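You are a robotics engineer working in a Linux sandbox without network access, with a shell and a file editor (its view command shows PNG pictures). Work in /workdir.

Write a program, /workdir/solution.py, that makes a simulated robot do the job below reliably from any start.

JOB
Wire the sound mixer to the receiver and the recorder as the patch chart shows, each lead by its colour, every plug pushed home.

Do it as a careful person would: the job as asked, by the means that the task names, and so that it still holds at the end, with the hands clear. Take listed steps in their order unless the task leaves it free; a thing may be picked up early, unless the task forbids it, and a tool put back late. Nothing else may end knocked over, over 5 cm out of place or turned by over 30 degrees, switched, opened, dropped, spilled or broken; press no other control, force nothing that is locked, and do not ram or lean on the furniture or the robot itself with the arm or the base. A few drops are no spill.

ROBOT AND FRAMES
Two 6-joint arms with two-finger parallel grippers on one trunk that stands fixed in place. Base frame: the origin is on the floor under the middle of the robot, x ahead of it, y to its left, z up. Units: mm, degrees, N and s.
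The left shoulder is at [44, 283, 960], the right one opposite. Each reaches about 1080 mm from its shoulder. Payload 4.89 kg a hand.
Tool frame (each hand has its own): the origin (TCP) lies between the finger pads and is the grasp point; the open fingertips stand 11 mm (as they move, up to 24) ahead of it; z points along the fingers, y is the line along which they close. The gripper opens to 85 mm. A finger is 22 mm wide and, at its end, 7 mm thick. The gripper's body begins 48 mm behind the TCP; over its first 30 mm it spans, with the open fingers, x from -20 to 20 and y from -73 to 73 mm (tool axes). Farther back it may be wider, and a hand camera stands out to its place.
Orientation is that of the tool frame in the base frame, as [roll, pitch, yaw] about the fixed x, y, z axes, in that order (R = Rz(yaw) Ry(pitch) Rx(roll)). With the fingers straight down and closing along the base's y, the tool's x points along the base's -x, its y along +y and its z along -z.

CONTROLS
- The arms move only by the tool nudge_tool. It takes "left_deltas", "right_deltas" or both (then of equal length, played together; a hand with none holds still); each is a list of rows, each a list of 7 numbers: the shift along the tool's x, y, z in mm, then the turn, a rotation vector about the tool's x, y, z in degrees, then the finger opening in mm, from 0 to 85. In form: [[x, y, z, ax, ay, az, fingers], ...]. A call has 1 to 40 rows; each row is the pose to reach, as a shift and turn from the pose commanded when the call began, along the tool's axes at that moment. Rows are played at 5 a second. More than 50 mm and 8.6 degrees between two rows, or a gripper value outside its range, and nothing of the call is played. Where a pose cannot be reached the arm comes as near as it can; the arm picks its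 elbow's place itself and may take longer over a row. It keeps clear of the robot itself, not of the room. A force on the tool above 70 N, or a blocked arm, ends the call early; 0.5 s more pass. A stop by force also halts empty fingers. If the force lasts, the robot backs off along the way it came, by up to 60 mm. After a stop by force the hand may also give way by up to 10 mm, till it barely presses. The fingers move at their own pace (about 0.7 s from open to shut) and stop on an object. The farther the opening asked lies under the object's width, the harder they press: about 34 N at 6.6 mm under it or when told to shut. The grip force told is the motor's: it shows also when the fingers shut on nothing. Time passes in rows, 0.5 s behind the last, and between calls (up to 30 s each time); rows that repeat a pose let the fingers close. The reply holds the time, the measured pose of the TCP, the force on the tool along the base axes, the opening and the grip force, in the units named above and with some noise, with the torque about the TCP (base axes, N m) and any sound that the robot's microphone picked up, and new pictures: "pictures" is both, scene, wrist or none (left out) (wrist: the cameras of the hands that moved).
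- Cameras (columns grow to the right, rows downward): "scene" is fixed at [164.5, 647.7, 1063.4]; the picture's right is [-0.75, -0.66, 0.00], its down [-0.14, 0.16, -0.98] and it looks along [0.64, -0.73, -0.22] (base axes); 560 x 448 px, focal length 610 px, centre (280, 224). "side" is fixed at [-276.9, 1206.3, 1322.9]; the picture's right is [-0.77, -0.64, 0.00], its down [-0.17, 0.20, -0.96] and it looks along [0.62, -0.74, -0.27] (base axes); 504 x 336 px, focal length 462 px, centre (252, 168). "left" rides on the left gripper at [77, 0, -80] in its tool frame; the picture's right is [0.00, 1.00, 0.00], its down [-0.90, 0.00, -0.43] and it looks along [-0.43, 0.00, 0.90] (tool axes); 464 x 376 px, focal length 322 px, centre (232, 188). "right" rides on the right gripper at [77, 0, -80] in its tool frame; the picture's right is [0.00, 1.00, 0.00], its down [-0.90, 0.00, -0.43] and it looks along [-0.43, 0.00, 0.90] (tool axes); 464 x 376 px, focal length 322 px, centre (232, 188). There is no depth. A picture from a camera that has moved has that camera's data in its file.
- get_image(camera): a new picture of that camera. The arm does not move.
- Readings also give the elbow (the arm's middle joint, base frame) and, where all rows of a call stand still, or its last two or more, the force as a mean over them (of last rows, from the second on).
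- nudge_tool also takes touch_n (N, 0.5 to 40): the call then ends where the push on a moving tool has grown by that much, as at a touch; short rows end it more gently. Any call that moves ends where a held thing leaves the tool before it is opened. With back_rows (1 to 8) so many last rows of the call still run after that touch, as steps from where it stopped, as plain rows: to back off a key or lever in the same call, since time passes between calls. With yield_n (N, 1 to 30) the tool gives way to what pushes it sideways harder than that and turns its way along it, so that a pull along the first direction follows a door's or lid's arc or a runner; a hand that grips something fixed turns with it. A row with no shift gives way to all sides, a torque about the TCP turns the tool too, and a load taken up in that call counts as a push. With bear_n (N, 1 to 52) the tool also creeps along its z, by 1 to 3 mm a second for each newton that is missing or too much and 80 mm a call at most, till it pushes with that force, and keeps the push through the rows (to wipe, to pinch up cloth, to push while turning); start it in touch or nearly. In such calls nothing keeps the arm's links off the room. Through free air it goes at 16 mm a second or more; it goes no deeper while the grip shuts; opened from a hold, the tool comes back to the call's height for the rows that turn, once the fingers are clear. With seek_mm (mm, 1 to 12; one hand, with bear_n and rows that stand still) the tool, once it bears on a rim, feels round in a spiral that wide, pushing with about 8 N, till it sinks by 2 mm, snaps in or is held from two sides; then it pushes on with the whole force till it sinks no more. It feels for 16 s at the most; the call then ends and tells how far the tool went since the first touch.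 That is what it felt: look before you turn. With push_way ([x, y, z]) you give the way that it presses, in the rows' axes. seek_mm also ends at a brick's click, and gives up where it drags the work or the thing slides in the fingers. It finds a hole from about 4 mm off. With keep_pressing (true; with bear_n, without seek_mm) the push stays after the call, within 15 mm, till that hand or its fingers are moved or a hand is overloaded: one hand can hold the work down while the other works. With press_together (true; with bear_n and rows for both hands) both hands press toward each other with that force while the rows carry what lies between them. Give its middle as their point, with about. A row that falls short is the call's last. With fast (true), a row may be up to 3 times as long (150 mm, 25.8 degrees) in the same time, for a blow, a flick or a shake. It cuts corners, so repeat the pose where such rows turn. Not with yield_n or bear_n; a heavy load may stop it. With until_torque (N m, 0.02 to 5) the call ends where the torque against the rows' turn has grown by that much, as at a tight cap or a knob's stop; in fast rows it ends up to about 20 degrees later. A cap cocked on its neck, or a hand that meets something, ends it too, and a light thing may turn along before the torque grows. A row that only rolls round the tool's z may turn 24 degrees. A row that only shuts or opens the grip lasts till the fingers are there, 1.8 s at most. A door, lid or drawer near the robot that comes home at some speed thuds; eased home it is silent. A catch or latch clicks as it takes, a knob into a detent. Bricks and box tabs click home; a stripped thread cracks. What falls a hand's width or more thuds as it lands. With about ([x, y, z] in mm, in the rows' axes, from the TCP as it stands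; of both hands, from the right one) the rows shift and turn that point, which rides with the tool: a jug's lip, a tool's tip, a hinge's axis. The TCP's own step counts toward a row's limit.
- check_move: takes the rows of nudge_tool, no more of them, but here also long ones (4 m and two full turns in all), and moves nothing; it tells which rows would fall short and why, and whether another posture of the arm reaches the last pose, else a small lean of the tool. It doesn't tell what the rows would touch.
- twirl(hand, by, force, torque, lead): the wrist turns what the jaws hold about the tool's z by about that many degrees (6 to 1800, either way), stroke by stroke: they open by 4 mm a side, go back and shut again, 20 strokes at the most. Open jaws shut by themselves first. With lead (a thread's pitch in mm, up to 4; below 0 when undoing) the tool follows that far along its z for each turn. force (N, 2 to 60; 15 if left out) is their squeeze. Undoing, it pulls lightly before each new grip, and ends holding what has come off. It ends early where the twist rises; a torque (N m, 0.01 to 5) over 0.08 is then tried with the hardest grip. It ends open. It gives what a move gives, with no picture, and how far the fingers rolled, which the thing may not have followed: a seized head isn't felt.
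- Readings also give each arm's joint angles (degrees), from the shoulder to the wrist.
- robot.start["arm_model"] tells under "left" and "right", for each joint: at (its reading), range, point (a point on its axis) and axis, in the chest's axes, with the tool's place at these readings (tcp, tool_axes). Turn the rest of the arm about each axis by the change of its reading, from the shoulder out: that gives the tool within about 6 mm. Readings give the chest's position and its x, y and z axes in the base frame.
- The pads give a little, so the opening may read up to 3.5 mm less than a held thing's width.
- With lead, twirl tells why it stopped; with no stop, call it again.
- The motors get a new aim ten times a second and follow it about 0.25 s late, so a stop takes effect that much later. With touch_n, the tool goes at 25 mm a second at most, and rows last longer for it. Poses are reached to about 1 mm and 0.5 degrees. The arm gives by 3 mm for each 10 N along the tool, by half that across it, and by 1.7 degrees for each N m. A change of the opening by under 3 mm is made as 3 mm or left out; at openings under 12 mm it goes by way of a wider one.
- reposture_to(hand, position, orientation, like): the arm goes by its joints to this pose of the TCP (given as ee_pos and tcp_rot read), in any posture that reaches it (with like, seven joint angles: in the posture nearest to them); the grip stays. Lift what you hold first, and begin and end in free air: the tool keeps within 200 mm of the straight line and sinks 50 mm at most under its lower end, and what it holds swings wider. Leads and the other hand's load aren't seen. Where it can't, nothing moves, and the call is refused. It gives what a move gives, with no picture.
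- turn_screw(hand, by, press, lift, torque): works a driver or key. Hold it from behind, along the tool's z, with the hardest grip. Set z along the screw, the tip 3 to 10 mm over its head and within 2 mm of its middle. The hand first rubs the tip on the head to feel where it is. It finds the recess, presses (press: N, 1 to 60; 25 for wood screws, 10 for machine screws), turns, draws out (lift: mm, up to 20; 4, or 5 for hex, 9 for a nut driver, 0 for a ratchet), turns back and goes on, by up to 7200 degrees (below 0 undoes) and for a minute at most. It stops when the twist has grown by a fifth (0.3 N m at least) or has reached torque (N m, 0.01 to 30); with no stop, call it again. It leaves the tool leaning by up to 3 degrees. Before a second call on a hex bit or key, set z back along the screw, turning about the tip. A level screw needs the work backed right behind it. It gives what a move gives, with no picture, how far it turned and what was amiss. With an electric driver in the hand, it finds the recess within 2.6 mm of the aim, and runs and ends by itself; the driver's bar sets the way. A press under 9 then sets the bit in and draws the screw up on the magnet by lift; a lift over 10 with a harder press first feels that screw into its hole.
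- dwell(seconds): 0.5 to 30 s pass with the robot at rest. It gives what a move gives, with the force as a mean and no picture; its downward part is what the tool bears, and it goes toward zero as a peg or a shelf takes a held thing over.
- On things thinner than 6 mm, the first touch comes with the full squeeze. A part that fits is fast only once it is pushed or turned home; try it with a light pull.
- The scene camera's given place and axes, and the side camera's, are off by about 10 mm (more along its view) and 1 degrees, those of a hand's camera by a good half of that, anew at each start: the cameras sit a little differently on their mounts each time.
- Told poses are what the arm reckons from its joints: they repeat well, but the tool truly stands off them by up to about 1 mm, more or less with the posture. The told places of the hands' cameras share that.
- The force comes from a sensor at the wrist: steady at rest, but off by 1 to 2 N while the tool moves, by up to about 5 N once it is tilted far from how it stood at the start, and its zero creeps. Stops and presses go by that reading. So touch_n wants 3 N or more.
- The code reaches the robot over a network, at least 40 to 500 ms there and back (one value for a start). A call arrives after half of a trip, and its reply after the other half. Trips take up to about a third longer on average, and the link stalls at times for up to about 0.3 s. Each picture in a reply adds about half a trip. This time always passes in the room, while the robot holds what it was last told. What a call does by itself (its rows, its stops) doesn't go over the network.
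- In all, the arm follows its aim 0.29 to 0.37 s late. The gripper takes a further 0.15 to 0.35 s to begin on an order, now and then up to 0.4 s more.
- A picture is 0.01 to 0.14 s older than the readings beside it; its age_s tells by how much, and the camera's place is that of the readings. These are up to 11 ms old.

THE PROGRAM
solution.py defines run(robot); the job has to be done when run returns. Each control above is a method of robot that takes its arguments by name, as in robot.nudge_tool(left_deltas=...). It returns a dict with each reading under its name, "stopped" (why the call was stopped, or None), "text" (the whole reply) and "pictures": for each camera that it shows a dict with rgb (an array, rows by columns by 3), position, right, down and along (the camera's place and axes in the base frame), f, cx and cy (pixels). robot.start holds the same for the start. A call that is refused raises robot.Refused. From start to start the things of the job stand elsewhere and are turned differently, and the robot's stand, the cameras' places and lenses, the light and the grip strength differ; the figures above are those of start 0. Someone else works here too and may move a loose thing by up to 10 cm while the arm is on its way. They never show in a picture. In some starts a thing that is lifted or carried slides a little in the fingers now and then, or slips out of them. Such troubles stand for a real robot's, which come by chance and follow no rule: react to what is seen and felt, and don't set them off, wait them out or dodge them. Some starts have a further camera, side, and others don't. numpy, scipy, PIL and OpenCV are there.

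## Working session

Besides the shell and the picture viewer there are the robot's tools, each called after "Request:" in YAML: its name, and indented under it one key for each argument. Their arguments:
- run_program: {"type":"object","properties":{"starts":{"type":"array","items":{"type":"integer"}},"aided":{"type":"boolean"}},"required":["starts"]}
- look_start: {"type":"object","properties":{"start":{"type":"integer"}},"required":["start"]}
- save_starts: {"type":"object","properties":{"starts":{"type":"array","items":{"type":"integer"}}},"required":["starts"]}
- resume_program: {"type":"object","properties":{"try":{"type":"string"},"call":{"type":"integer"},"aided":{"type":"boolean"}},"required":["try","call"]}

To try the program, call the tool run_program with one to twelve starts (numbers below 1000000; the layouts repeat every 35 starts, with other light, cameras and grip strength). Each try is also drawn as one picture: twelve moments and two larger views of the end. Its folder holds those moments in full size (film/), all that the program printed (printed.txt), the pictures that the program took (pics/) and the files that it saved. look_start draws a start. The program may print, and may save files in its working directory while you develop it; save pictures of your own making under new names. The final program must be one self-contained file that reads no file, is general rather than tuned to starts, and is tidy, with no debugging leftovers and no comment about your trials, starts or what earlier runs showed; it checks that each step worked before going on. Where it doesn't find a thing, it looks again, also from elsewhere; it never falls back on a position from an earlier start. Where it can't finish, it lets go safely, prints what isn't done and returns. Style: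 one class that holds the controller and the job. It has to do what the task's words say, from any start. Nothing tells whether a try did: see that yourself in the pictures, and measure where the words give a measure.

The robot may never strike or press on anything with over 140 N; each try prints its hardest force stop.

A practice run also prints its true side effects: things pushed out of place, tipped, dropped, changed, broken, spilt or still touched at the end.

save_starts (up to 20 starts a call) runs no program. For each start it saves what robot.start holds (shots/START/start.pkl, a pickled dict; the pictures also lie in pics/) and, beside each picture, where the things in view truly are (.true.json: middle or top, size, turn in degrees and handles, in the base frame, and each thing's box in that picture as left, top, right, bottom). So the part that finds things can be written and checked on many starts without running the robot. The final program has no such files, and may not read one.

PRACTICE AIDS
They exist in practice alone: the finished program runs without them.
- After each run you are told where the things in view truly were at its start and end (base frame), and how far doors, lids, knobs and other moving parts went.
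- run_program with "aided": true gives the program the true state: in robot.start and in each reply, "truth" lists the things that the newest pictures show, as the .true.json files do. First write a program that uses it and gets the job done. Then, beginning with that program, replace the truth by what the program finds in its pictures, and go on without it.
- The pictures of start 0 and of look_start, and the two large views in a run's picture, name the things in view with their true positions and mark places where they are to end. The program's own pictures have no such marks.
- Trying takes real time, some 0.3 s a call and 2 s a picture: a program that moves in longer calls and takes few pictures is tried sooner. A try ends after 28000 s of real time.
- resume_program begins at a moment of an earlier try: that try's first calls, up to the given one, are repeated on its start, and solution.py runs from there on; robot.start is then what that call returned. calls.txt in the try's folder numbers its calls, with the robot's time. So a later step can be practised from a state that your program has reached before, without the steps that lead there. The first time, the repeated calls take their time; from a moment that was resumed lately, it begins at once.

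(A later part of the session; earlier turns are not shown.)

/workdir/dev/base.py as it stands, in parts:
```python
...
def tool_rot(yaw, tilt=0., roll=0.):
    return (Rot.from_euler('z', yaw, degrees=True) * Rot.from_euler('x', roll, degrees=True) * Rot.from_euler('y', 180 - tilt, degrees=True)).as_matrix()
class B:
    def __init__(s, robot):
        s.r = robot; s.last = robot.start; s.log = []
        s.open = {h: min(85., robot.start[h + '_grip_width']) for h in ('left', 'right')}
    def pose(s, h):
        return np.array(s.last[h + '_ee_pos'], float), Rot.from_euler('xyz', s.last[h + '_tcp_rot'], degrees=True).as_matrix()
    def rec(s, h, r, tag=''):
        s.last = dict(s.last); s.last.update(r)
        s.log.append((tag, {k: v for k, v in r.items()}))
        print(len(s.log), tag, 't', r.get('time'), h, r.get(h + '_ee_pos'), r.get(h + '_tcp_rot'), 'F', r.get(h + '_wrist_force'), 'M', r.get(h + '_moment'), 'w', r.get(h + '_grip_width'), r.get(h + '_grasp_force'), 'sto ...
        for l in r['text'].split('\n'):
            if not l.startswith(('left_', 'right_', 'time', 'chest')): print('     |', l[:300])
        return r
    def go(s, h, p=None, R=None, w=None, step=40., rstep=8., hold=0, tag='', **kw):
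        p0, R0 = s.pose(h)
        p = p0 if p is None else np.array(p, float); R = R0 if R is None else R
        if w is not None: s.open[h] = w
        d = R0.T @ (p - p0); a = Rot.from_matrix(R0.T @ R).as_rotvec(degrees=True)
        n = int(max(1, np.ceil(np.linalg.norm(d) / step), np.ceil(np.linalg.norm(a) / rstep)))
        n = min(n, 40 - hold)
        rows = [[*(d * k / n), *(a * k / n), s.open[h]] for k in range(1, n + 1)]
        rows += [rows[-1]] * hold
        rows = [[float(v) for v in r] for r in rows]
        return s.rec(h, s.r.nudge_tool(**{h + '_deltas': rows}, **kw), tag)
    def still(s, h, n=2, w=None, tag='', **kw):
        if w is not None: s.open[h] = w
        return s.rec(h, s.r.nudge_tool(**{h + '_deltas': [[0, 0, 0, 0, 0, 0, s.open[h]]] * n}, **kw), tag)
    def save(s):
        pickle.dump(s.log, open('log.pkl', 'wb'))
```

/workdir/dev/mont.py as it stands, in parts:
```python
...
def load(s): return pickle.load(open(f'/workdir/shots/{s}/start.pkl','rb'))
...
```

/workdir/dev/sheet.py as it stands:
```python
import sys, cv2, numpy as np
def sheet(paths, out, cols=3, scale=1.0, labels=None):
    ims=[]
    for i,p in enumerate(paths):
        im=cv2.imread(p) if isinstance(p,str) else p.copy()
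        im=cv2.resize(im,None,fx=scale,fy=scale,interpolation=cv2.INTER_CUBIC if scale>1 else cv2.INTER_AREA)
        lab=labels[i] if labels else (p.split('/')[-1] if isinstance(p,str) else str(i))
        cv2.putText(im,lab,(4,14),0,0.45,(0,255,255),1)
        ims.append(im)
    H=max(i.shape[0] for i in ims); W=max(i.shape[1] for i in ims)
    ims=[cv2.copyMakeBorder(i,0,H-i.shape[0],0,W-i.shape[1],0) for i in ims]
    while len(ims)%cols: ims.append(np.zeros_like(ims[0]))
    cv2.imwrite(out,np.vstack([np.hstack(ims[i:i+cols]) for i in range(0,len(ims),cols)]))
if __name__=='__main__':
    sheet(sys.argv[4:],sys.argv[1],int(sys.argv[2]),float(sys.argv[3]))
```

Request:
run_program:
  starts: [0,3,9]
  aided: true

```text
start 0: the program ran to its end; ended at 69 s after 30 calls; force stops 0; side effects: none; picture: runs/004_start0/film.png
truly, at the start (base frame, mm): red jack lead middle [691.0, 92.0, 743.0]; red jack plug middle [680.0, 324.0, 747.0], turned 3.0 degrees; red jack plug middle [701.0, -141.0, 747.0], turned 3.0 degrees; yellow jack lead middle [635.0, -19.0, 743.0]; yellow jack plug middle [633.0, 214.0, 747.0], turned 1.0 degrees; yellow jack plug middle [637.0, -252.0, 747.0], turned 1.0 degrees; green jack lead middle [766.0, 60.0, 743.0]; green jack plug middle [756.0, 293.0, 747.0], turned 3.0 degrees; green jack plug middle [775.0, -173.0, 747.0], turned 3.0 degrees; white jack lead middle [679.0, -111.0, 743.0]; white jack plug middle [670.0, 122.0, 747.0], turned 3.0 degrees; white jack plug middle [688.0, -344.0, 747.0], turned 3.0 degrees; blue jack lead middle [736.0, -76.0, 743.0]; blue jack plug middle [741.0, 157.0, 747.0], turned -1.0 degrees; blue jack plug middle [732.0, -309.0, 747.0], turned -1.0 degrees
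truly, at the end (base frame, mm): red jack lead middle [691.0, 92.0, 743.0]; red jack plug middle [680.0, 324.0, 747.0], turned 3.0 degrees; red jack plug middle [701.0, -141.0, 747.0], turned 3.0 degrees; yellow jack lead middle [635.0, -19.0, 743.0]; yellow jack plug middle [633.0, 214.0, 747.0], turned 1.0 degrees; yellow jack plug middle [637.0, -252.0, 747.0], turned 1.0 degrees; green jack lead middle [766.0, 60.0, 743.0]; green jack plug middle [756.0, 293.0, 747.0], turned 3.0 degrees; green jack plug middle [775.0, -173.0, 747.0], turned 3.0 degrees; white jack lead middle [679.0, -111.0, 743.0]; white jack plug middle [670.0, 122.0, 747.0], turned 3.0 degrees; white jack plug middle [688.0, -344.0, 747.0], turned 3.0 degrees; blue jack lead middle [736.0, -76.0, 743.0]; blue jack plug middle [741.0, 157.0, 747.0], turned -1.0 degrees; blue jack plug middle [732.0, -309.0, 747.0], turned -1.0 degrees; microphone receiver middle [870.0, 260.0, 780.0], turned -90.0 degrees
.4, 0.3] M [0.08, 0.04, 0.02] w 0.0 27.6 stop None
     | right joints allow a turn about the tool's z of: [130.0, -210.0]
19 view t 44.2 right [771.7, -230.0, 910.9] [180.0, 4.6, 179.9] F [-0.1, -0.3, 0.1] M [0.05, -0.01, 0.0] w 0.0 27.4 stop None
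     | right joints allow a turn about the tool's z of: [170.0, -180.0]
20 view t 46.2 right [744.2, -263.9, 871.4] [158.0, 23.5, 170.5] F [0.9, -0.2, 0.7] M [0.02, 0.18, 0.03] w 0.0 27.2 stop None
     | right joints allow a turn about the tool's z of: [170.0, -180.0]
21 view t 48.6 right [744.1, -196.3, 871.9] [-158.2, 23.5, -170.5] F [0.3, -0.7, 0.4] M [0.12, 0.04, 0.03] w 0.0 27.2 stop None
     | right joints allow a turn about the tool's z of: [170.0, -180.0]
22 view t 50.6 right [684.3, -229.4, 873.7] [-179.6, 39.9, 179.9] F [0.6, -0.4, 0.2] M [0.09, 0.12, 0.05] w 40.0 0.1 stop None
     | right joints allow a turn about the tool's z of: [170.0, -180.0]
23 view t 53.1 right [651.0, -20.2, 953.4] [179.9, 24.9, -179.8] F [0.3, -0.9, 0.5] M [0.14, 0.07, 0.04] w 0.0 27.2 stop None
     | right joints allow a turn about the tool's z of: [150.0, -200.0]
24 view t 55.1 right [739.7, -61.0, 891.2] [-180.0, 25.3, -150.2] F [0.2, -0.7, 0.7] M [0.08, 0.08, 0.03] w 0.0 27.3 stop None
     | right joints allow a turn about the tool's z of: [180.0, -160.0]
25 view t 57.9 right [739.7, 20.6, 890.0] [-179.9, 24.8, 150.1] F [0.5, -0.7, -0.2] M [0.11, 0.05, 0.03] w 0.0 26.9 stop None
     | right joints allow a turn about the tool's z of: [110.0, -230.0]
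26 view t 60.1 right [771.7, -20.3, 911.3] [-179.9, 5.1, -179.8] F [-0.3, -0.1, -0.1] M [0.01, -0.03, -0.02] w 0.0 27.4 stop None
     | right joints allow a turn about the tool's z of: [150.0, -190.0]
27 view t 62.1 right [744.0, -53.8, 871.3] [158.3, 23.3, 170.9] F [1.0, -0.2, 1.0] M [0.0, 0.19, 0.04] w 0.0 27.4 stop None
     | right joints allow a turn about the tool's z of: [150.0, -190.0]
28 view t 64.4 right [744.0, 14.5, 871.4] [-158.2, 23.3, -170.8] F [0.4, -1.0, -0.2] M [0.15, 0.04, 0.05] w 0.0 27.3 stop None
     | right joints allow a turn about the tool's z of: [150.0, -190.0]
29 view t 66.4 right [684.9, -19.7, 873.5] [179.8, 40.3, 179.5] F [0.8, -0.6, 0.6] M [0.1, 0.17, 0.07] w 40.0 0.0 stop None
     | right joints allow a turn about the tool's z of: [150.0, -190.0]
30  t 69.2 right [520.5, -350.4, 1000.7] [179.9, 0.2, -179.7] F [0.4, -0.1, -0.1] M [0.0, 0.07, 0.0] w 85.3 0.0 stop None
     | right joints allow a turn about the tool's z of: [180.0, -160.0]

start 3: the program ran to its end; ended at 71 s after 30 calls; force stops 0; side effects: none; picture: runs/004_start3/film.png
truly, at the start (base frame, mm): red jack lead middle [763.0, 45.0, 743.0]; red jack plug middle [768.0, 278.0, 747.0], turned -1.0 degrees; red jack plug middle [758.0, -188.0, 747.0], turned -1.0 degrees; yellow jack lead middle [690.0, 42.0, 743.0]; yellow jack plug middle [682.0, 275.0, 747.0], turned 3.0 degrees; yellow jack plug middle [699.0, -190.0, 747.0], turned 3.0 degrees; green jack lead middle [826.0, 17.0, 743.0]; green jack plug middle [823.0, 250.0, 747.0], turned 1.0 degrees; green jack plug middle [829.0, -216.0, 747.0], turned 1.0 degrees; white jack lead middle [722.0, -118.0, 743.0]; white jack plug middle [722.0, 115.0, 747.0], turned 0.0 degrees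; white jack plug middle [721.0, -351.0, 747.0], turned 0.0 degrees; blue jack lead middle [776.0, -106.0, 743.0]; blue jack plug middle [783.0, 127.0, 747.0], turned -1.0 degrees; blue jack plug middle [768.0, -339.0, 747.0], turned -1.0 degrees; sound recorder middle [918.0, -276.0, 780.0], turned -91.0 degrees
truly, at the end (base frame, mm): red jack lead middle [763.0, 45.0, 743.0]; red jack plug middle [768.0, 278.0, 747.0], turned -1.0 degrees; red jack plug middle [758.0, -188.0, 747.0], turned -1.0 degrees; yellow jack lead middle [690.0, 42.0, 743.0]; yellow jack plug middle [682.0, 275.0, 747.0], turned 3.0 degrees; yellow jack plug middle [699.0, -190.0, 747.0], turned 3.0 degrees; green jack lead middle [826.0, 17.0, 743.0]; green jack plug middle [823.0, 250.0, 747.0], turned 1.0 degrees; green jack plug middle [829.0, -216.0, 747.0], turned 1.0 degrees; white jack lead middle [722.0, -118.0, 743.0]; white jack plug middle [722.0, 115.0, 747.0], turned 0.0 degrees; white jack plug middle [721.0, -351.0, 747.0], turned 0.0 degrees; blue jack lead middle [776.0, -106.0, 743.0]; blue jack plug middle [783.0, 127.0, 747.0], turned -1.0 degrees; blue jack plug middle [768.0, -339.0, 747.0], turned -1.0 degrees
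18, 0.01, 0.15] w 0.0 27.9 stop None
     | right joints allow a turn about the tool's z of: [130.0, -210.0]
19 view t 45.2 right [822.3, -230.3, 910.9] [-180.0, 5.1, -179.8] F [-0.3, -0.1, -0.6] M [0.0, -0.07, 0.01] w 0.0 28.0 stop None
     | right joints allow a turn about the tool's z of: [170.0, -180.0]
20 view t 47.2 right [794.2, -264.2, 871.6] [158.4, 23.3, 170.8] F [-1.0, -0.3, 0.3] M [-0.04, -0.09, 0.02] w 0.0 28.3 stop None
     | right joints allow a turn about the tool's z of: [170.0, -180.0]
21 view t 49.5 right [793.7, -195.7, 871.1] [-158.5, 23.6, -170.8] F [0.7, -1.8, -0.4] M [0.14, 0.03, 0.17] w 0.0 28.7 stop None
     | right joints allow a turn about the tool's z of: [170.0, -180.0]
22 view t 51.7 right [734.7, -230.2, 874.5] [-180.0, 39.7, 179.8] F [-0.2, -2.2, -0.1] M [0.15, -0.03, 0.28] w 39.9 0.1 stop None
     | right joints allow a turn about the tool's z of: [170.0, -180.0]
23 view t 54.2 right [700.8, -19.4, 953.0] [-179.7, 24.8, -179.9] F [0.0, -1.1, -0.5] M [0.08, -0.03, 0.12] w 0.0 28.8 stop None
     | right joints allow a turn about the tool's z of: [150.0, -190.0]
24 view t 56.2 right [790.7, -60.6, 890.7] [-179.9, 25.4, -150.0] F [-0.5, -0.8, 0.1] M [0.04, -0.06, 0.06] w 0.0 28.0 stop None
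     | right joints allow a turn about the tool's z of: [190.0, -160.0]
25 view t 59.1 right [789.4, 19.8, 889.4] [179.9, 25.0, 150.2] F [0.5, -1.6, -0.2] M [0.14, 0.03, 0.14] w 0.0 28.9 stop None
     | right joints allow a turn about the tool's z of: [120.0, -230.0]
26 view t 61.4 right [821.8, -19.1, 911.4] [-180.0, 4.9, 179.6] F [-0.2, 0.1, 0.0] M [-0.04, -0.04, 0.01] w 0.0 28.0 stop None
     | right joints allow a turn about the tool's z of: [150.0, -190.0]
27 view t 63.5 right [794.3, -54.4, 871.6] [158.3, 23.4, 171.3] F [-0.9, -0.9, 0.4] M [0.02, -0.07, 0.04] w 0.0 28.1 stop None
     | right joints allow a turn about the tool's z of: [150.0, -190.0]
28 view t 65.8 right [794.0, 14.2, 871.8] [-158.4, 23.3, -170.8] F [0.3, -1.6, 0.1] M [0.15, 0.02, 0.17] w 0.0 27.5 stop None
     | right joints allow a turn about the tool's z of: [150.0, -190.0]
29 view t 67.9 right [734.2, -19.7, 873.5] [-179.8, 40.3, 179.7] F [0.1, -1.6, 0.0] M [0.09, 0.0, 0.24] w 39.9 0.0 stop None
     | right joints allow a turn about the tool's z of: [150.0, -190.0]
30  t 70.9 right [521.9, -350.1, 1001.1] [179.7, 0.0, -179.8] F [0.7, 0.3, -0.4] M [-0.04, 0.1, 0.0] w 85.1 0.0 stop None
     | right joints allow a turn about the tool's z of: [180.0, -160.0]

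start 9: the program ran to its end; ended at 69 s after 30 calls; force stops 0; side effects: none; picture: runs/004_start9/film.png
truly, at the start (base frame, mm): red jack lead middle [709.0, 77.0, 743.0]; red jack plug middle [707.0, 310.0, 747.0], turned 1.0 degrees; red jack plug middle [711.0, -156.0, 747.0], turned 1.0 degrees; yellow jack lead middle [636.0, 117.0, 743.0]; yellow jack plug middle [627.0, 350.0, 747.0], turned 3.0 degrees; yellow jack plug middle [646.0, -116.0, 747.0], turned -81.0 degrees; green jack lead middle [772.0, 81.0, 743.0]; green jack plug middle [768.0, 314.0, 747.0], turned 1.0 degrees; green jack plug middle [777.0, -152.0, 747.0], turned 1.0 degrees; white jack lead middle [652.0, -19.0, 743.0]; white jack plug middle [678.0, 212.0, 747.0], turned -6.0 degrees; white jack plug middle [626.0, -251.0, 747.0], turned -6.0 degrees; blue jack lead middle [754.0, -8.0, 743.0]; blue jack plug middle [741.0, 225.0, 747.0], turned 4.0 degrees; blue jack plug middle [767.0, -241.0, 747.0], turned 4.0 degrees; microphone receiver middle [870.0, 260.0, 780.0], turned -90.0 degrees
truly, at the end (base frame, mm): red jack lead middle [709.0, 77.0, 743.0]; red jack plug middle [707.0, 310.0, 747.0], turned 1.0 degrees; red jack plug middle [711.0, -156.0, 747.0], turned 1.0 degrees; yellow jack lead middle [636.0, 117.0, 743.0]; yellow jack plug middle [627.0, 350.0, 747.0], turned 3.0 degrees; yellow jack plug middle [646.0, -116.0, 747.0], turned -81.0 degrees; green jack lead middle [772.0, 81.0, 743.0]; green jack plug middle [768.0, 314.0, 747.0], turned 1.0 degrees; green jack plug middle [777.0, -152.0, 747.0], turned 1.0 degrees; white jack lead middle [652.0, -19.0, 743.0]; white jack plug middle [678.0, 212.0, 747.0], turned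 -6.0 degrees; white jack plug middle [626.0, -251.0, 747.0], turned -6.0 degrees; blue jack lead middle [754.0, -8.0, 743.0]; blue jack plug middle [741.0, 225.0, 747.0], turned 4.0 degrees; blue jack plug middle [767.0, -241.0, 747.0], turned 4.0 degrees; microphone receiver middle [870.0, 260.0, 780.0], turned -90.0 degrees
0.1] M [0.12, -0.07, 0.03] w 0.0 32.2 stop None
     | right joints allow a turn about the tool's z of: [130.0, -210.0]
19 view t 44.0 right [772.0, -230.4, 911.0] [179.9, 5.0, 180.0] F [-0.1, 0.7, -0.4] M [-0.1, -0.03, -0.02] w 0.0 32.0 stop None
     | right joints allow a turn about the tool's z of: [170.0, -180.0]
20 view t 46.0 right [744.7, -264.0, 871.5] [158.4, 23.4, 171.2] F [0.8, -0.1, -0.3] M [-0.01, 0.16, 0.03] w 0.0 32.5 stop None
     | right joints allow a turn about the tool's z of: [170.0, -170.0]
21 view t 48.2 right [744.3, -195.5, 871.9] [-158.4, 23.2, -171.0] F [-0.4, -0.9, 0.3] M [0.07, -0.04, 0.0] w 0.0 32.1 stop None
     | right joints allow a turn about the tool's z of: [160.0, -180.0]
22 view t 50.2 right [684.2, -230.3, 873.0] [-179.6, 40.0, -179.9] F [0.7, -1.4, 0.2] M [0.11, 0.15, 0.06] w 40.1 0.1 stop None
     | right joints allow a turn about the tool's z of: [170.0, -180.0]
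23 view t 52.6 right [651.6, -19.6, 953.9] [179.8, 25.1, 179.7] F [0.1, 0.3, 0.7] M [-0.07, 0.08, -0.05] w 0.0 31.9 stop None
     | right joints allow a turn about the tool's z of: [150.0, -200.0]
24 view t 54.7 right [739.6, -60.7, 890.6] [-179.9, 25.1, -149.8] F [0.0, -0.6, 0.2] M [0.03, 0.07, 0.0] w 0.0 32.2 stop None
     | right joints allow a turn about the tool's z of: [180.0, -160.0]
25 view t 57.5 right [739.6, 20.4, 890.1] [-179.9, 24.9, 150.1] F [0.1, -0.9, 0.0] M [0.07, 0.0, 0.0] w 0.0 31.8 stop None
     | right joints allow a turn about the tool's z of: [110.0, -230.0]
26 view t 59.7 right [771.8, -19.8, 911.3] [180.0, 5.0, 179.9] F [0.1, 0.3, -0.2] M [-0.06, 0.05, -0.01] w 0.0 32.4 stop None
     | right joints allow a turn about the tool's z of: [150.0, -190.0]
27 view t 61.7 right [745.1, -54.1, 871.7] [158.1, 23.6, 170.9] F [0.8, -0.4, 0.2] M [0.0, 0.18, 0.03] w 0.0 32.7 stop None
     | right joints allow a turn about the tool's z of: [150.0, -190.0]
28 view t 63.9 right [743.5, 14.1, 871.1] [-158.1, 23.3, -170.8] F [-0.2, -1.0, -0.1] M [0.09, -0.04, 0.01] w 0.0 32.0 stop None
     | right joints allow a turn about the tool's z of: [150.0, -190.0]
29 view t 65.9 right [684.3, -19.9, 873.8] [179.7, 40.0, 179.6] F [0.5, 0.1, 0.4] M [-0.03, 0.15, -0.06] w 40.1 0.1 stop None
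     | right joints allow a turn about the tool's z of: [150.0, -190.0]
30  t 68.7 right [520.9, -350.2, 1001.5] [-179.9, 0.3, 180.0] F [0.3, 0.8, 0.3] M [-0.14, 0.08, 0.02] w 85.3 0.1 stop None
     | right joints allow a turn about the tool's z of: [180.0, -160.0]
```

```bash
cd /workdir; cd runs/004_start9/pics; ls | grep png | tr '\n' ' '; python3 ../../../dev/sheet.py /workdir/dev/o.png 4 1.0 $(ls *_left.png | sed -n '2,13p')
```

```text
000_left.png 000_right.png 000_scene.png 000_side.png 001_left.png 002_left.png 003_left.png 005_left.png 006_left.png 007_left.png 009_left.png 010_left.png 011_left.png 013_left.png 014_left.png 016_left.png 017_left.png 018_left.png 020_left.png 021_right.png 023_right.png 024_right.png 025_right.png 027_right.png 028_right.png 029_right.png 031_right.png 032_right.png 033_right.png 035_right.png 036_right.png 037_right.png 039_right.png 040_right.png 
```

View /workdir/dev/o.png

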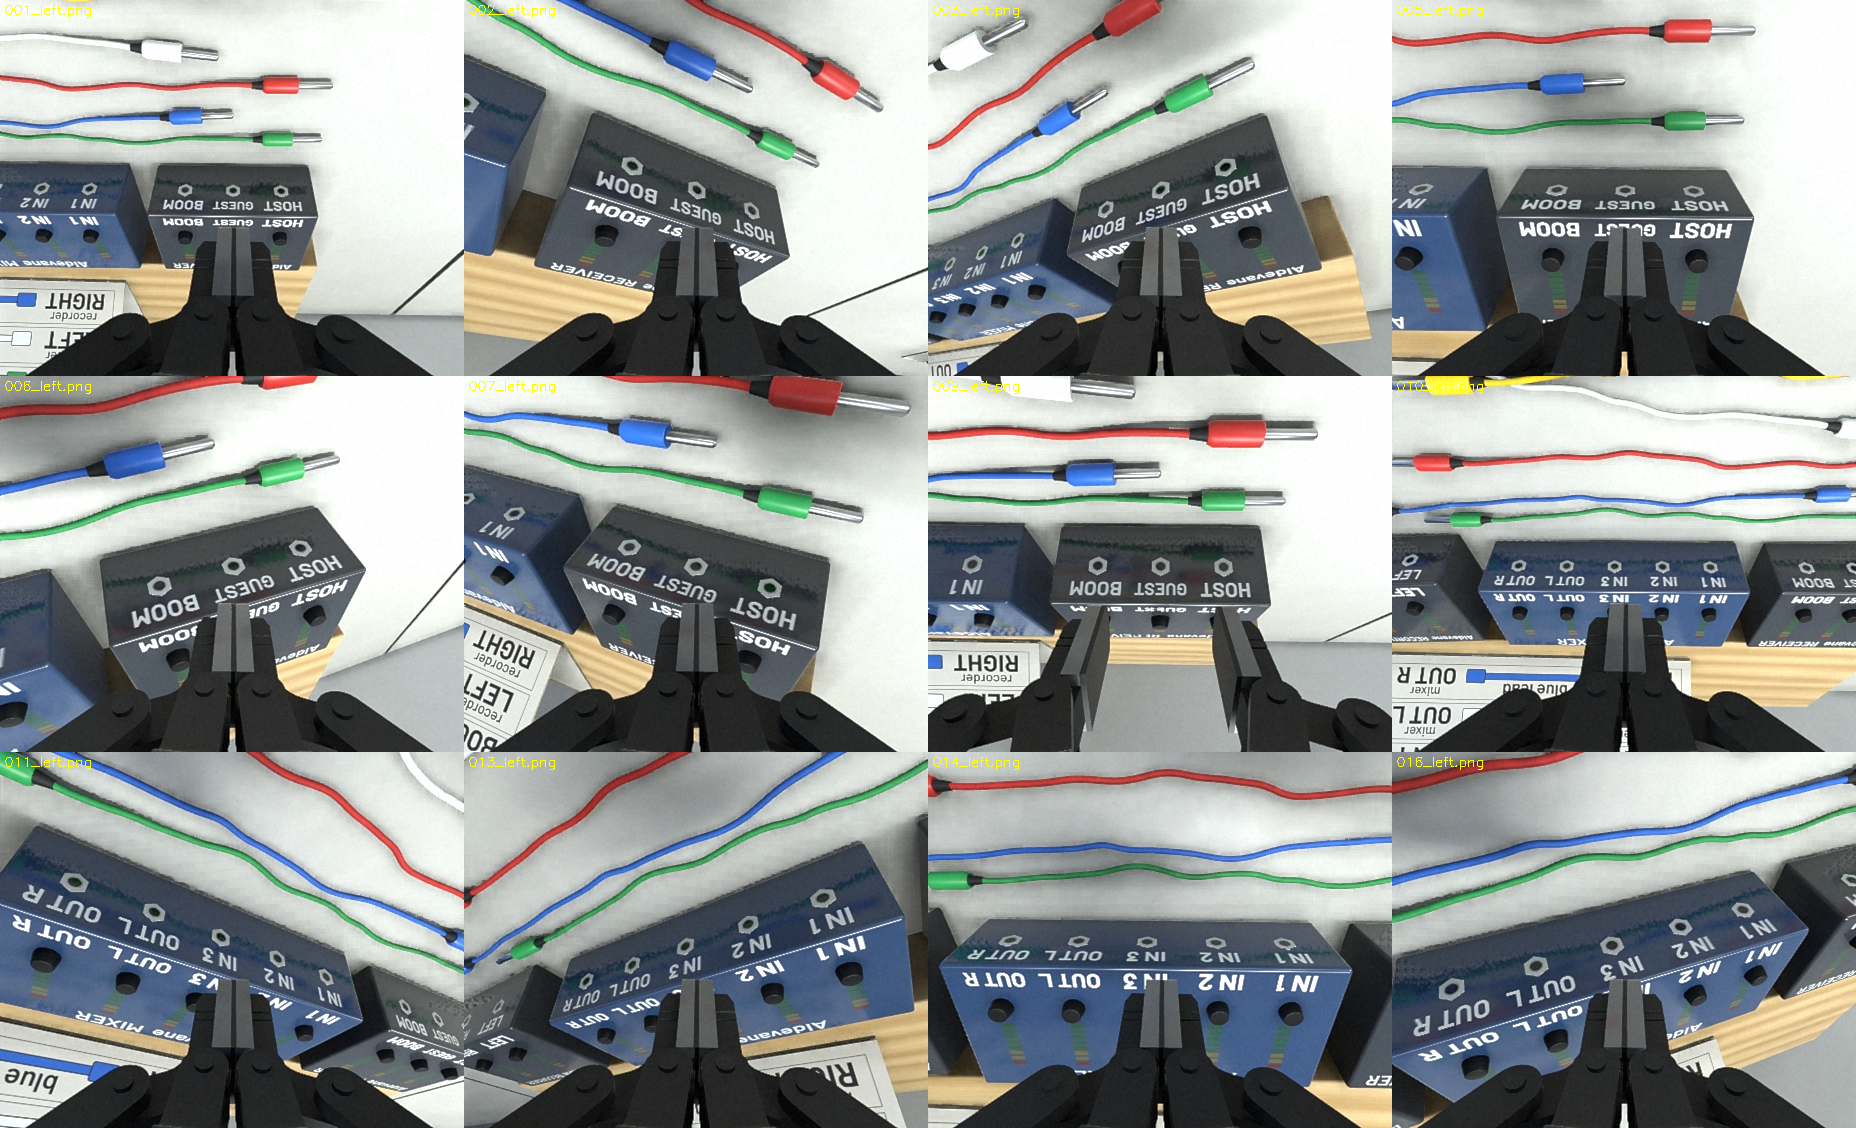

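```bash
cd /workdir; cat > dev/g1.py <<'E'
import pickle, cv2, numpy as np, sys
from scipy.spatial.transform import Rotation as Rot
from scipy.optimize import least_squares
from scipy import ndimage as ndi
np.set_printoptions(precision=2, suppress=True, linewidth=200)
def cam(p, e=np.zeros(6)):
    A=np.array([p['right'],p['down'],p['along']]).T
    U,_,V=np.linalg.svd(A); A=U@V
    return p['position']+A@e[:3], A@Rot.from_rotvec(e[3:6],degrees=True).as_matrix()
def proj(p,X,e=np.zeros(6),df=0,k=0):
    c,A=cam(p,e); q=(X-c)@A; n=q[...,:2]/q[...,2:]
    n=n*(1+k*(n**2).sum(-1,keepdims=True))
    return n*(p['f']+df)+[p['cx'],p['cy']]
def face(p,x,y,z,e=np.zeros(6),w=30,h=30,s=4):
    u,v=np.meshgrid(np.arange(-w*s,w*s+1)/s,np.arange(-h*s,h*s+1)/s)
    X=np.stack([x+0*u,y-u,z-v],-1); m=proj(p,X,e).astype(np.float32)
    return cv2.remap(p['rgb'],m[...,0],m[...,1],cv2.INTER_CUBIC)
if __name__=='__main__':
    L=pickle.load(open('runs/003_start0/log.pkl','rb'))
    a=face(L[1][1]['pictures']['left'],810,260,778,w=90,h=45)
    b=face(L[2][1]['pictures']['left'],810,40,778,w=150,h=45)
    c=face(L[0][1]['pictures']['left'],810,260,778,w=150,h=45)
    from sheet import sheet
    sheet([a[...,::-1],b[...,::-1],c[...,::-1]],'dev/o.png',1)
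E
python3 dev/g1.py
```

```text
(no output)
```

View /workdir/dev/o.png

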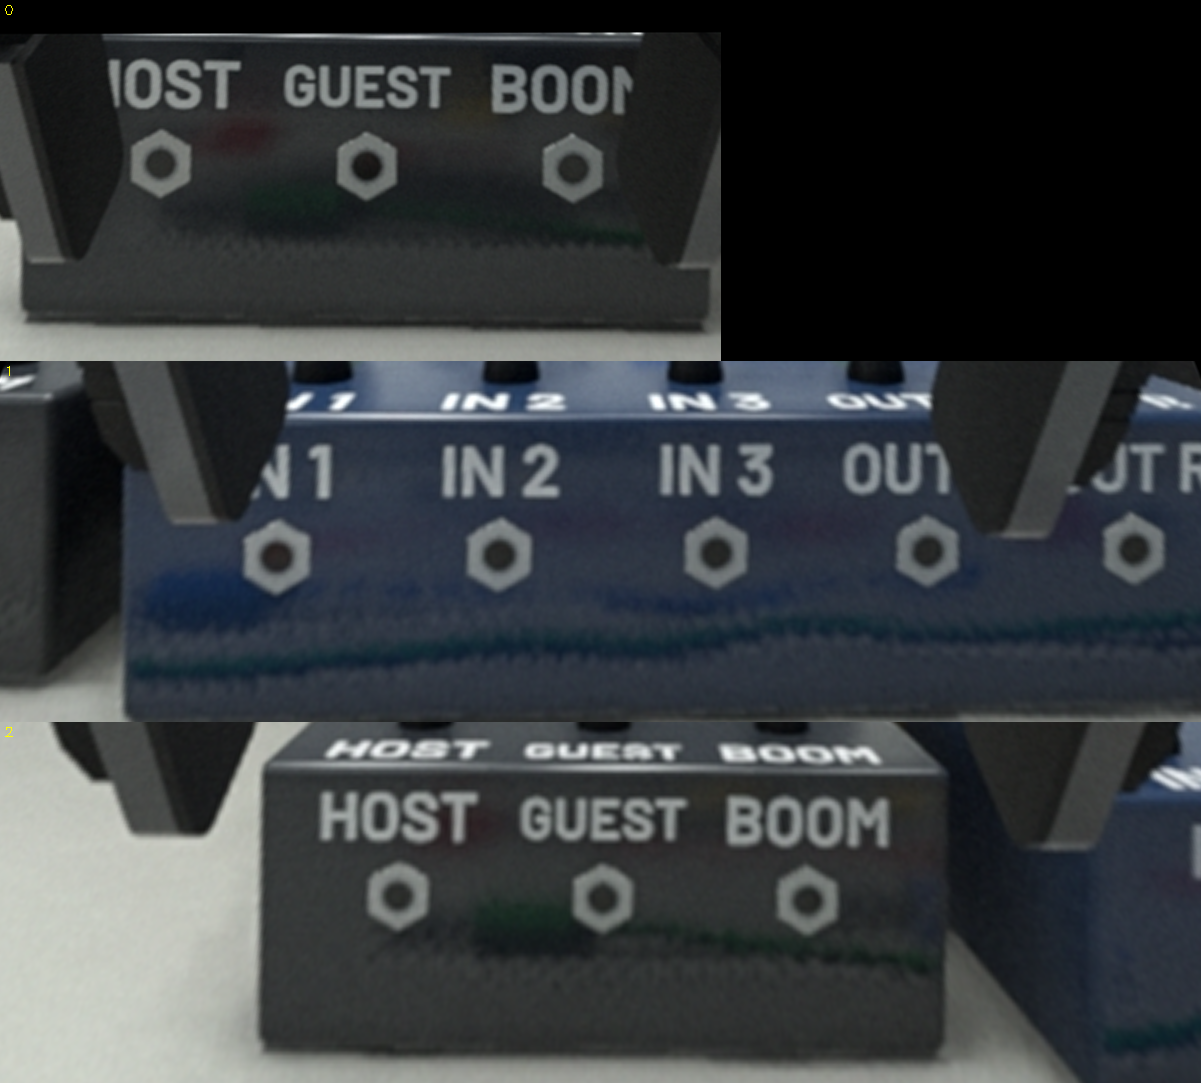

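```bash
cd /workdir; cat > dev/g2.py <<'E'
from g1 import *
g=np.arange(-11.25,11.3,0.75); U,V=np.meshgrid(g,g); keep=np.hypot(U,V)<11.5; U=U[keep];V=V[keep]
hexd=np.max([np.abs(U*np.cos(a)+V*np.sin(a)) for a in np.radians([0,60,120])],0)
T=np.clip((7.4-hexd)/1.2+.5,0,1)*np.clip((np.hypot(U,V)-3.7)/1.2+.5,0,1); T=T-T.mean(); T/=np.linalg.norm(T)
def ncc(p,gray,X,yaw=0):
    side=np.array([-np.sin(yaw),np.cos(yaw),0])
    m=proj(p,X[:,None]+U[:,None]*side+V[:,None]*[0,0,1.]).astype(np.float32)
    v=cv2.remap(gray,m[...,0],m[...,1],cv2.INTER_LINEAR); v=v-v.mean(1,keepdims=True)
    return v@T/(np.linalg.norm(v,axis=1)+20)
def back(p,px,z):
    c,A=cam(p); d=np.c_[(px-[p['cx'],p['cy']])/p['f'],np.ones(len(px))]@A.T
    return c+d*((z-c[2])/d[:,2])[:,None]
def nuts(p,z=778):
    gray=p['rgb'].astype(np.float32).mean(2)
    out=[]
    c=[]
    for s in (1.2,2.2):
        d=cv2.GaussianBlur(gray,(0,0),2.2*s)-cv2.GaussianBlur(gray,(0,0),s)
        c.append(np.argwhere((d==ndi.maximum_filter(d,3))&(d>1.5))[:,::-1])
    c=np.vstack(c).astype(float); s=ncc(p,gray,back(p,c,z))
    for px in c[s>0.4]:
        for st in (1,1,.5,.25,.1):
            cand=px+st*np.array([(i,j) for i in(-1,0,1) for j in (-1,0,1)])
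            sc=ncc(p,gray,back(p,cand,z)); px=cand[sc.argmax()]
        if sc.max()>0.55 and all(np.linalg.norm(px-o[0])>3 for o in out): out.append((px,sc.max(),back(p,px[None],z)[0]))
    return out
if __name__=='__main__':
  for s,fx in ((0,810),(3,860),(9,810)):
    L=pickle.load(open(f'runs/004_start{s}/log.pkl','rb'))
    obs=[];pts=[];low=[];hi=[]
    for i,(tag,r) in enumerate(L):
        if tag!='view': continue
        for h,p in r['pictures'].items():
            for px,sc,X in nuts(p):
                if sc<0.72 or abs(X[0]-fx)>25: low.append(round(float(sc),2)); continue
                hi.append(sc)
                k=[j for j,q in enumerate(pts) if abs(q[1]-X[1])<22]
                if not k: pts.append(X); k=[len(pts)-1]
                obs.append((i,h,p,px,k[0]))
    print('rej',sorted(low)[-12:],'acc',np.percentile(hi,[0,5,50]))
    n=len(pts)
    for mode in ('plain','f','fk','c'):
        def res(x):
            E={'left':x[:6],'right':x[6:12]}; P=x[16:].reshape(-1,3); r=[]
            for i,h,p,px,k in obs:
                r.append(proj(p,P[k],E[h],x[12+(h=='right')] if 'f' in mode else 0,x[14+(h=='right')] if 'k' in mode else 0)-px-(0.5 if mode=='c' else 0))
            return np.r_[np.ravel(r)/0.5,x[:12]/np.array([5,5,5,.7,.7,.7]*2),x[12:14]/10,x[14:16]/0.1]
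        o=least_squares(res,np.r_[np.zeros(16),np.ravel(pts)],loss='soft_l1')
        print(s,mode,len(obs),'rms',np.sqrt(np.mean((o.fun[:-16]*0.5)**2)).round(3),o.x[:16])
        if mode=='plain':
            P=o.x[16:].reshape(-1,3); P=P[np.argsort(-P[:,1])]; print(P.T); print(np.linalg.norm(np.diff(P,axis=0),axis=1))
E
python3 dev/g2.py
```

```text
rej [0.62, 0.64, 0.64, 0.65, 0.65, 0.65, 0.65, 0.65, 0.65, 0.67, 0.69, 0.69] acc [0.73 0.81 0.89]
0 plain 130 rms 0.315 [ 1.08 -0.89  5.79 -0.57 -0.29 -0.55  6.73 -2.71 11.46 -0.33  0.29  0.17 -0.    0.    0.    0.  ]
[[ 809.13  809.06  809.32  794.65  797.03  799.44  802.03  804.68  810.6   837.55  810.84]
 [ 309.18  259.36  209.53  113.55   63.53   13.7   -36.14  -86.04 -200.53 -248.97 -260.57]
 [ 780.72  780.91  780.72  780.41  780.44  780.47  780.37  780.27  779.9   755.1   779.82]]
[ 49.81  49.83  97.1   50.07  49.89  49.91  49.97 114.64  60.72  38.19]
0 f 130 rms 0.295 [ 1.15 -0.97  3.44 -0.59 -0.3  -0.55  6.79 -2.67 11.7  -0.32  0.27  0.17  3.07 -0.39  0.   -0.  ]
0 fk 130 rms 0.293 [ 1.14 -0.98  3.26 -0.58 -0.3  -0.55  6.8  -2.71 11.95 -0.33  0.27  0.17  3.6  -1.09 -0.    0.  ]
0 c 130 rms 0.313 [ 0.98 -0.87  5.8  -0.48 -0.35 -0.55  6.62 -2.7  11.41 -0.25  0.23  0.17  0.    0.   -0.   -0.  ]
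rej [0.56, 0.56, 0.56, 0.56, 0.56, 0.57, 0.58, 0.58, 0.59, 0.63, 0.63, 0.7] acc [0.73 0.87 0.91]
3 plain 144 rms 0.243 [ 0.94  2.22 -8.98  0.15  0.21  0.18  3.2   0.28  7.86 -0.4   0.39  0.81 -0.   -0.    0.   -0.  ]
[[ 859.73  858.26  857.01  860.78  860.66  860.66  860.62  860.57  858.91  858.17]
 [ 261.39  211.41  161.42   59.81    9.74  -40.26  -90.17 -140.14 -245.06 -304.99]
 [ 780.42  780.42  780.23  780.24  780.32  780.27  780.28  780.32  780.15  780.24]]
[ 50.01  50.   101.68  50.07  49.99  49.92  49.96 104.93  59.94]
3 f 144 rms 0.238 [ 0.98  2.17 -9.75  0.14  0.2   0.18  3.29  0.33  8.47 -0.38  0.36  0.81  0.93 -0.87  0.    0.  ]
3 fk 144 rms 0.235 [ 0.93  2.18 -9.53  0.14  0.21  0.18  3.34  0.34  8.63 -0.38  0.35  0.81  1.27 -0.66 -0.01 -0.  ]
3 c 144 rms 0.246 [ 0.83  2.26 -8.98  0.24  0.15  0.18  3.09  0.29  7.83 -0.31  0.32  0.81 -0.   -0.    0.    0.  ]
rej [0.67, 0.67, 0.67, 0.67, 0.67, 0.67, 0.67, 0.67, 0.67, 0.67, 0.68, 0.69] acc [0.72 0.85 0.92]
9 plain 134 rms 0.41 [ 0.69  1.72  2.12  0.34 -0.35 -0.52 -4.27  0.16  0.89  0.1  -0.06  0.57  0.   -0.   -0.    0.  ]
[[ 810.46  810.26  810.13  809.99  810.04  809.99  809.81  809.83  801.92  805.93]
 [ 310.54  260.4   210.33  110.3    60.38   10.29  -39.75  -89.84 -199.59 -259.38]
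 [ 780.45  780.59  780.67  780.8   780.74  780.73  780.86  780.82  781.    781.1 ]]
[ 50.14  50.07 100.03  49.92  50.09  50.05  50.08 110.04  59.92]
9 f 134 rms 0.393 [ 0.73  1.77  2.32  0.34 -0.34 -0.52 -4.44  0.1  -1.64  0.09 -0.01  0.57 -0.29  3.24 -0.    0.  ]
9 fk 134 rms 0.393 [ 0.71  1.75  2.55  0.34 -0.34 -0.52 -4.42  0.12 -1.48  0.09 -0.01  0.57 -0.49  3.58 -0.   -0.  ]
9 c 134 rms 0.407 [ 0.59  1.75  2.13  0.42 -0.41 -0.52 -4.38  0.18  0.83  0.19 -0.12  0.57  0.   -0.    0.    0.  ]
```

```bash
cd /workdir; python3 - <<'E'
s=open('dev/base.py').read()
s=s.replace("class B:","import builtins\n_f = open('log.txt', 'w')\ndef print(*a): builtins.print(*a, file=_f, flush=True)\nclass B:")
s=s.replace("if not l.startswith(('left_', 'right_', 'time', 'chest')):","if not l.startswith(('left_', 'right_', 'time', 'chest', 'left joints', 'right joints', 'stopped in')):")
s=s.replace("    def save(s):","""    def plugs(s, name):
        t = s.last['truth']; t = t['things'] if isinstance(t, dict) else t
        print('   truth', [(x['name'], x['centre'], x.get('tilt')) for x in t if x['name'] == name + ' jack plug' or 'jack' not in x['name']], [x['corners'] for x in t if x['name'] == name + ' jack lead'])
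    def fine(s, h, p, R, **kw):
        s.go(h, p, R, **kw); s.go(h, p, R, hold=1, tag='fine')
    def save(s):""")
open('dev/base.py','w').write(s)
E
cat > dev/e3.py <<'E'
def run(robot):
    b = B(robot); h = 'left'
    P = dict(pictures='wrist')
    b.go(h, [680.5, 313, 800], tool_rot(93, 0), w=24, tag='above')
    b.fine(h, [680.5, 313, 775], tool_rot(93, 0), tag='above')
    b.go(h, [680.5, 313, 765], tool_rot(93, 0), tag='down')
    b.still(h, 4, w=0, tag='close', **P); b.plugs('red')
    b.go(h, [680.5, 313, 800], tag='lift')
    b.go(h, [750, 310, 798], tool_rot(0, 0), tag='turn', **P); b.plugs('red')
    for off in (4, 3, 2, 1.2):
        b.fine(h, [758, 310 + off, 798], tool_rot(0, 0), tag='front %s' % off)
        b.go(h, [772, 310 + off, 798], tool_rot(0, 0), step=2, touch_n=5, tag='touch')
        b.still(h, 3, tag='still')
    b.fine(h, [758, 310, 798], tool_rot(0, 0), tag='front', **P); b.plugs('red')
    for k in range(20):
        b.rec(h, robot.nudge_tool(left_deltas=[[-2., 0, 0, 0, 0, 0, 0]] * 3), 'in')
    b.still(h, 2, **P); b.plugs('red')
    for k in range(10):
        b.rec(h, robot.nudge_tool(left_deltas=[[1., 0, 0, 0, 0, 0, 0]] * 3), 'out')
    b.still(h, 2, **P); b.plugs('red')
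    b.rec(h, robot.nudge_tool(left_deltas=[[0., 0, 0, 0, 0, 0, 0]] * 10, bear_n=30, push_way=[-1, 0, 0]), 'bear')
    b.still(h, 2, **P); b.plugs('red')
    b.still(h, 4, w=26, tag='open', **P); b.plugs('red')
    b.go(h, [780, 310, 850], tag='up', **P); b.plugs('red')
    b.go(h, [700, 280, 880], tool_rot(0, 20), tag='look', **P); b.plugs('red')
    b.save()
E
cat dev/base.py dev/e3.py > solution.py
```

```text
(no output)
```

Request:
run_program:
  starts: [0]
  aided: true

```text
start 0: the program ran to its end; ended at 89 s after 62 calls; force stops 0; side effects: none; picture: runs/005_start0/film.png
truly, at the start (base frame, mm): red jack lead middle [691.0, 92.0, 743.0]; red jack plug middle [680.0, 324.0, 747.0], turned 3.0 degrees; red jack plug middle [701.0, -141.0, 747.0], turned 3.0 degrees; yellow jack lead middle [635.0, -19.0, 743.0]; yellow jack plug middle [633.0, 214.0, 747.0], turned 1.0 degrees; yellow jack plug middle [637.0, -252.0, 747.0], turned 1.0 degrees; green jack lead middle [766.0, 60.0, 743.0]; green jack plug middle [756.0, 293.0, 747.0], turned 3.0 degrees; green jack plug middle [775.0, -173.0, 747.0], turned 3.0 degrees; white jack lead middle [679.0, -111.0, 743.0]; white jack plug middle [670.0, 122.0, 747.0], turned 3.0 degrees; white jack plug middle [688.0, -344.0, 747.0], turned 3.0 degrees; blue jack lead middle [736.0, -76.0, 743.0]; blue jack plug middle [741.0, 157.0, 747.0], turned -1.0 degrees; blue jack plug middle [732.0, -309.0, 747.0], turned -1.0 degrees
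truly, at the end (base frame, mm): red jack lead middle [701.0, 150.0, 752.0]; red jack plug middle [806.0, 310.0, 780.0], turned 90.0 degrees; red jack plug middle [698.0, -78.0, 747.0], turned 6.0 degrees; yellow jack lead middle [635.0, -19.0, 743.0]; yellow jack plug middle [633.0, 214.0, 747.0], turned 1.0 degrees; yellow jack plug middle [637.0, -252.0, 747.0], turned 1.0 degrees; green jack lead middle [766.0, 60.0, 743.0]; green jack plug middle [756.0, 293.0, 747.0], turned 3.0 degrees; green jack plug middle [775.0, -173.0, 747.0], turned 3.0 degrees; white jack lead middle [679.0, -111.0, 743.0]; white jack plug middle [670.0, 122.0, 747.0], turned 3.0 degrees; white jack plug middle [688.0, -344.0, 747.0], turned 3.0 degrees; blue jack lead middle [736.0, -76.0, 743.0]; blue jack plug middle [741.0, 157.0, 747.0], turned -1.0 degrees; blue jack plug middle [732.0, -309.0, 747.0], turned -1.0 degrees; microphone receiver middle [871.0, 260.0, 780.0], turned -90.0 degrees
```

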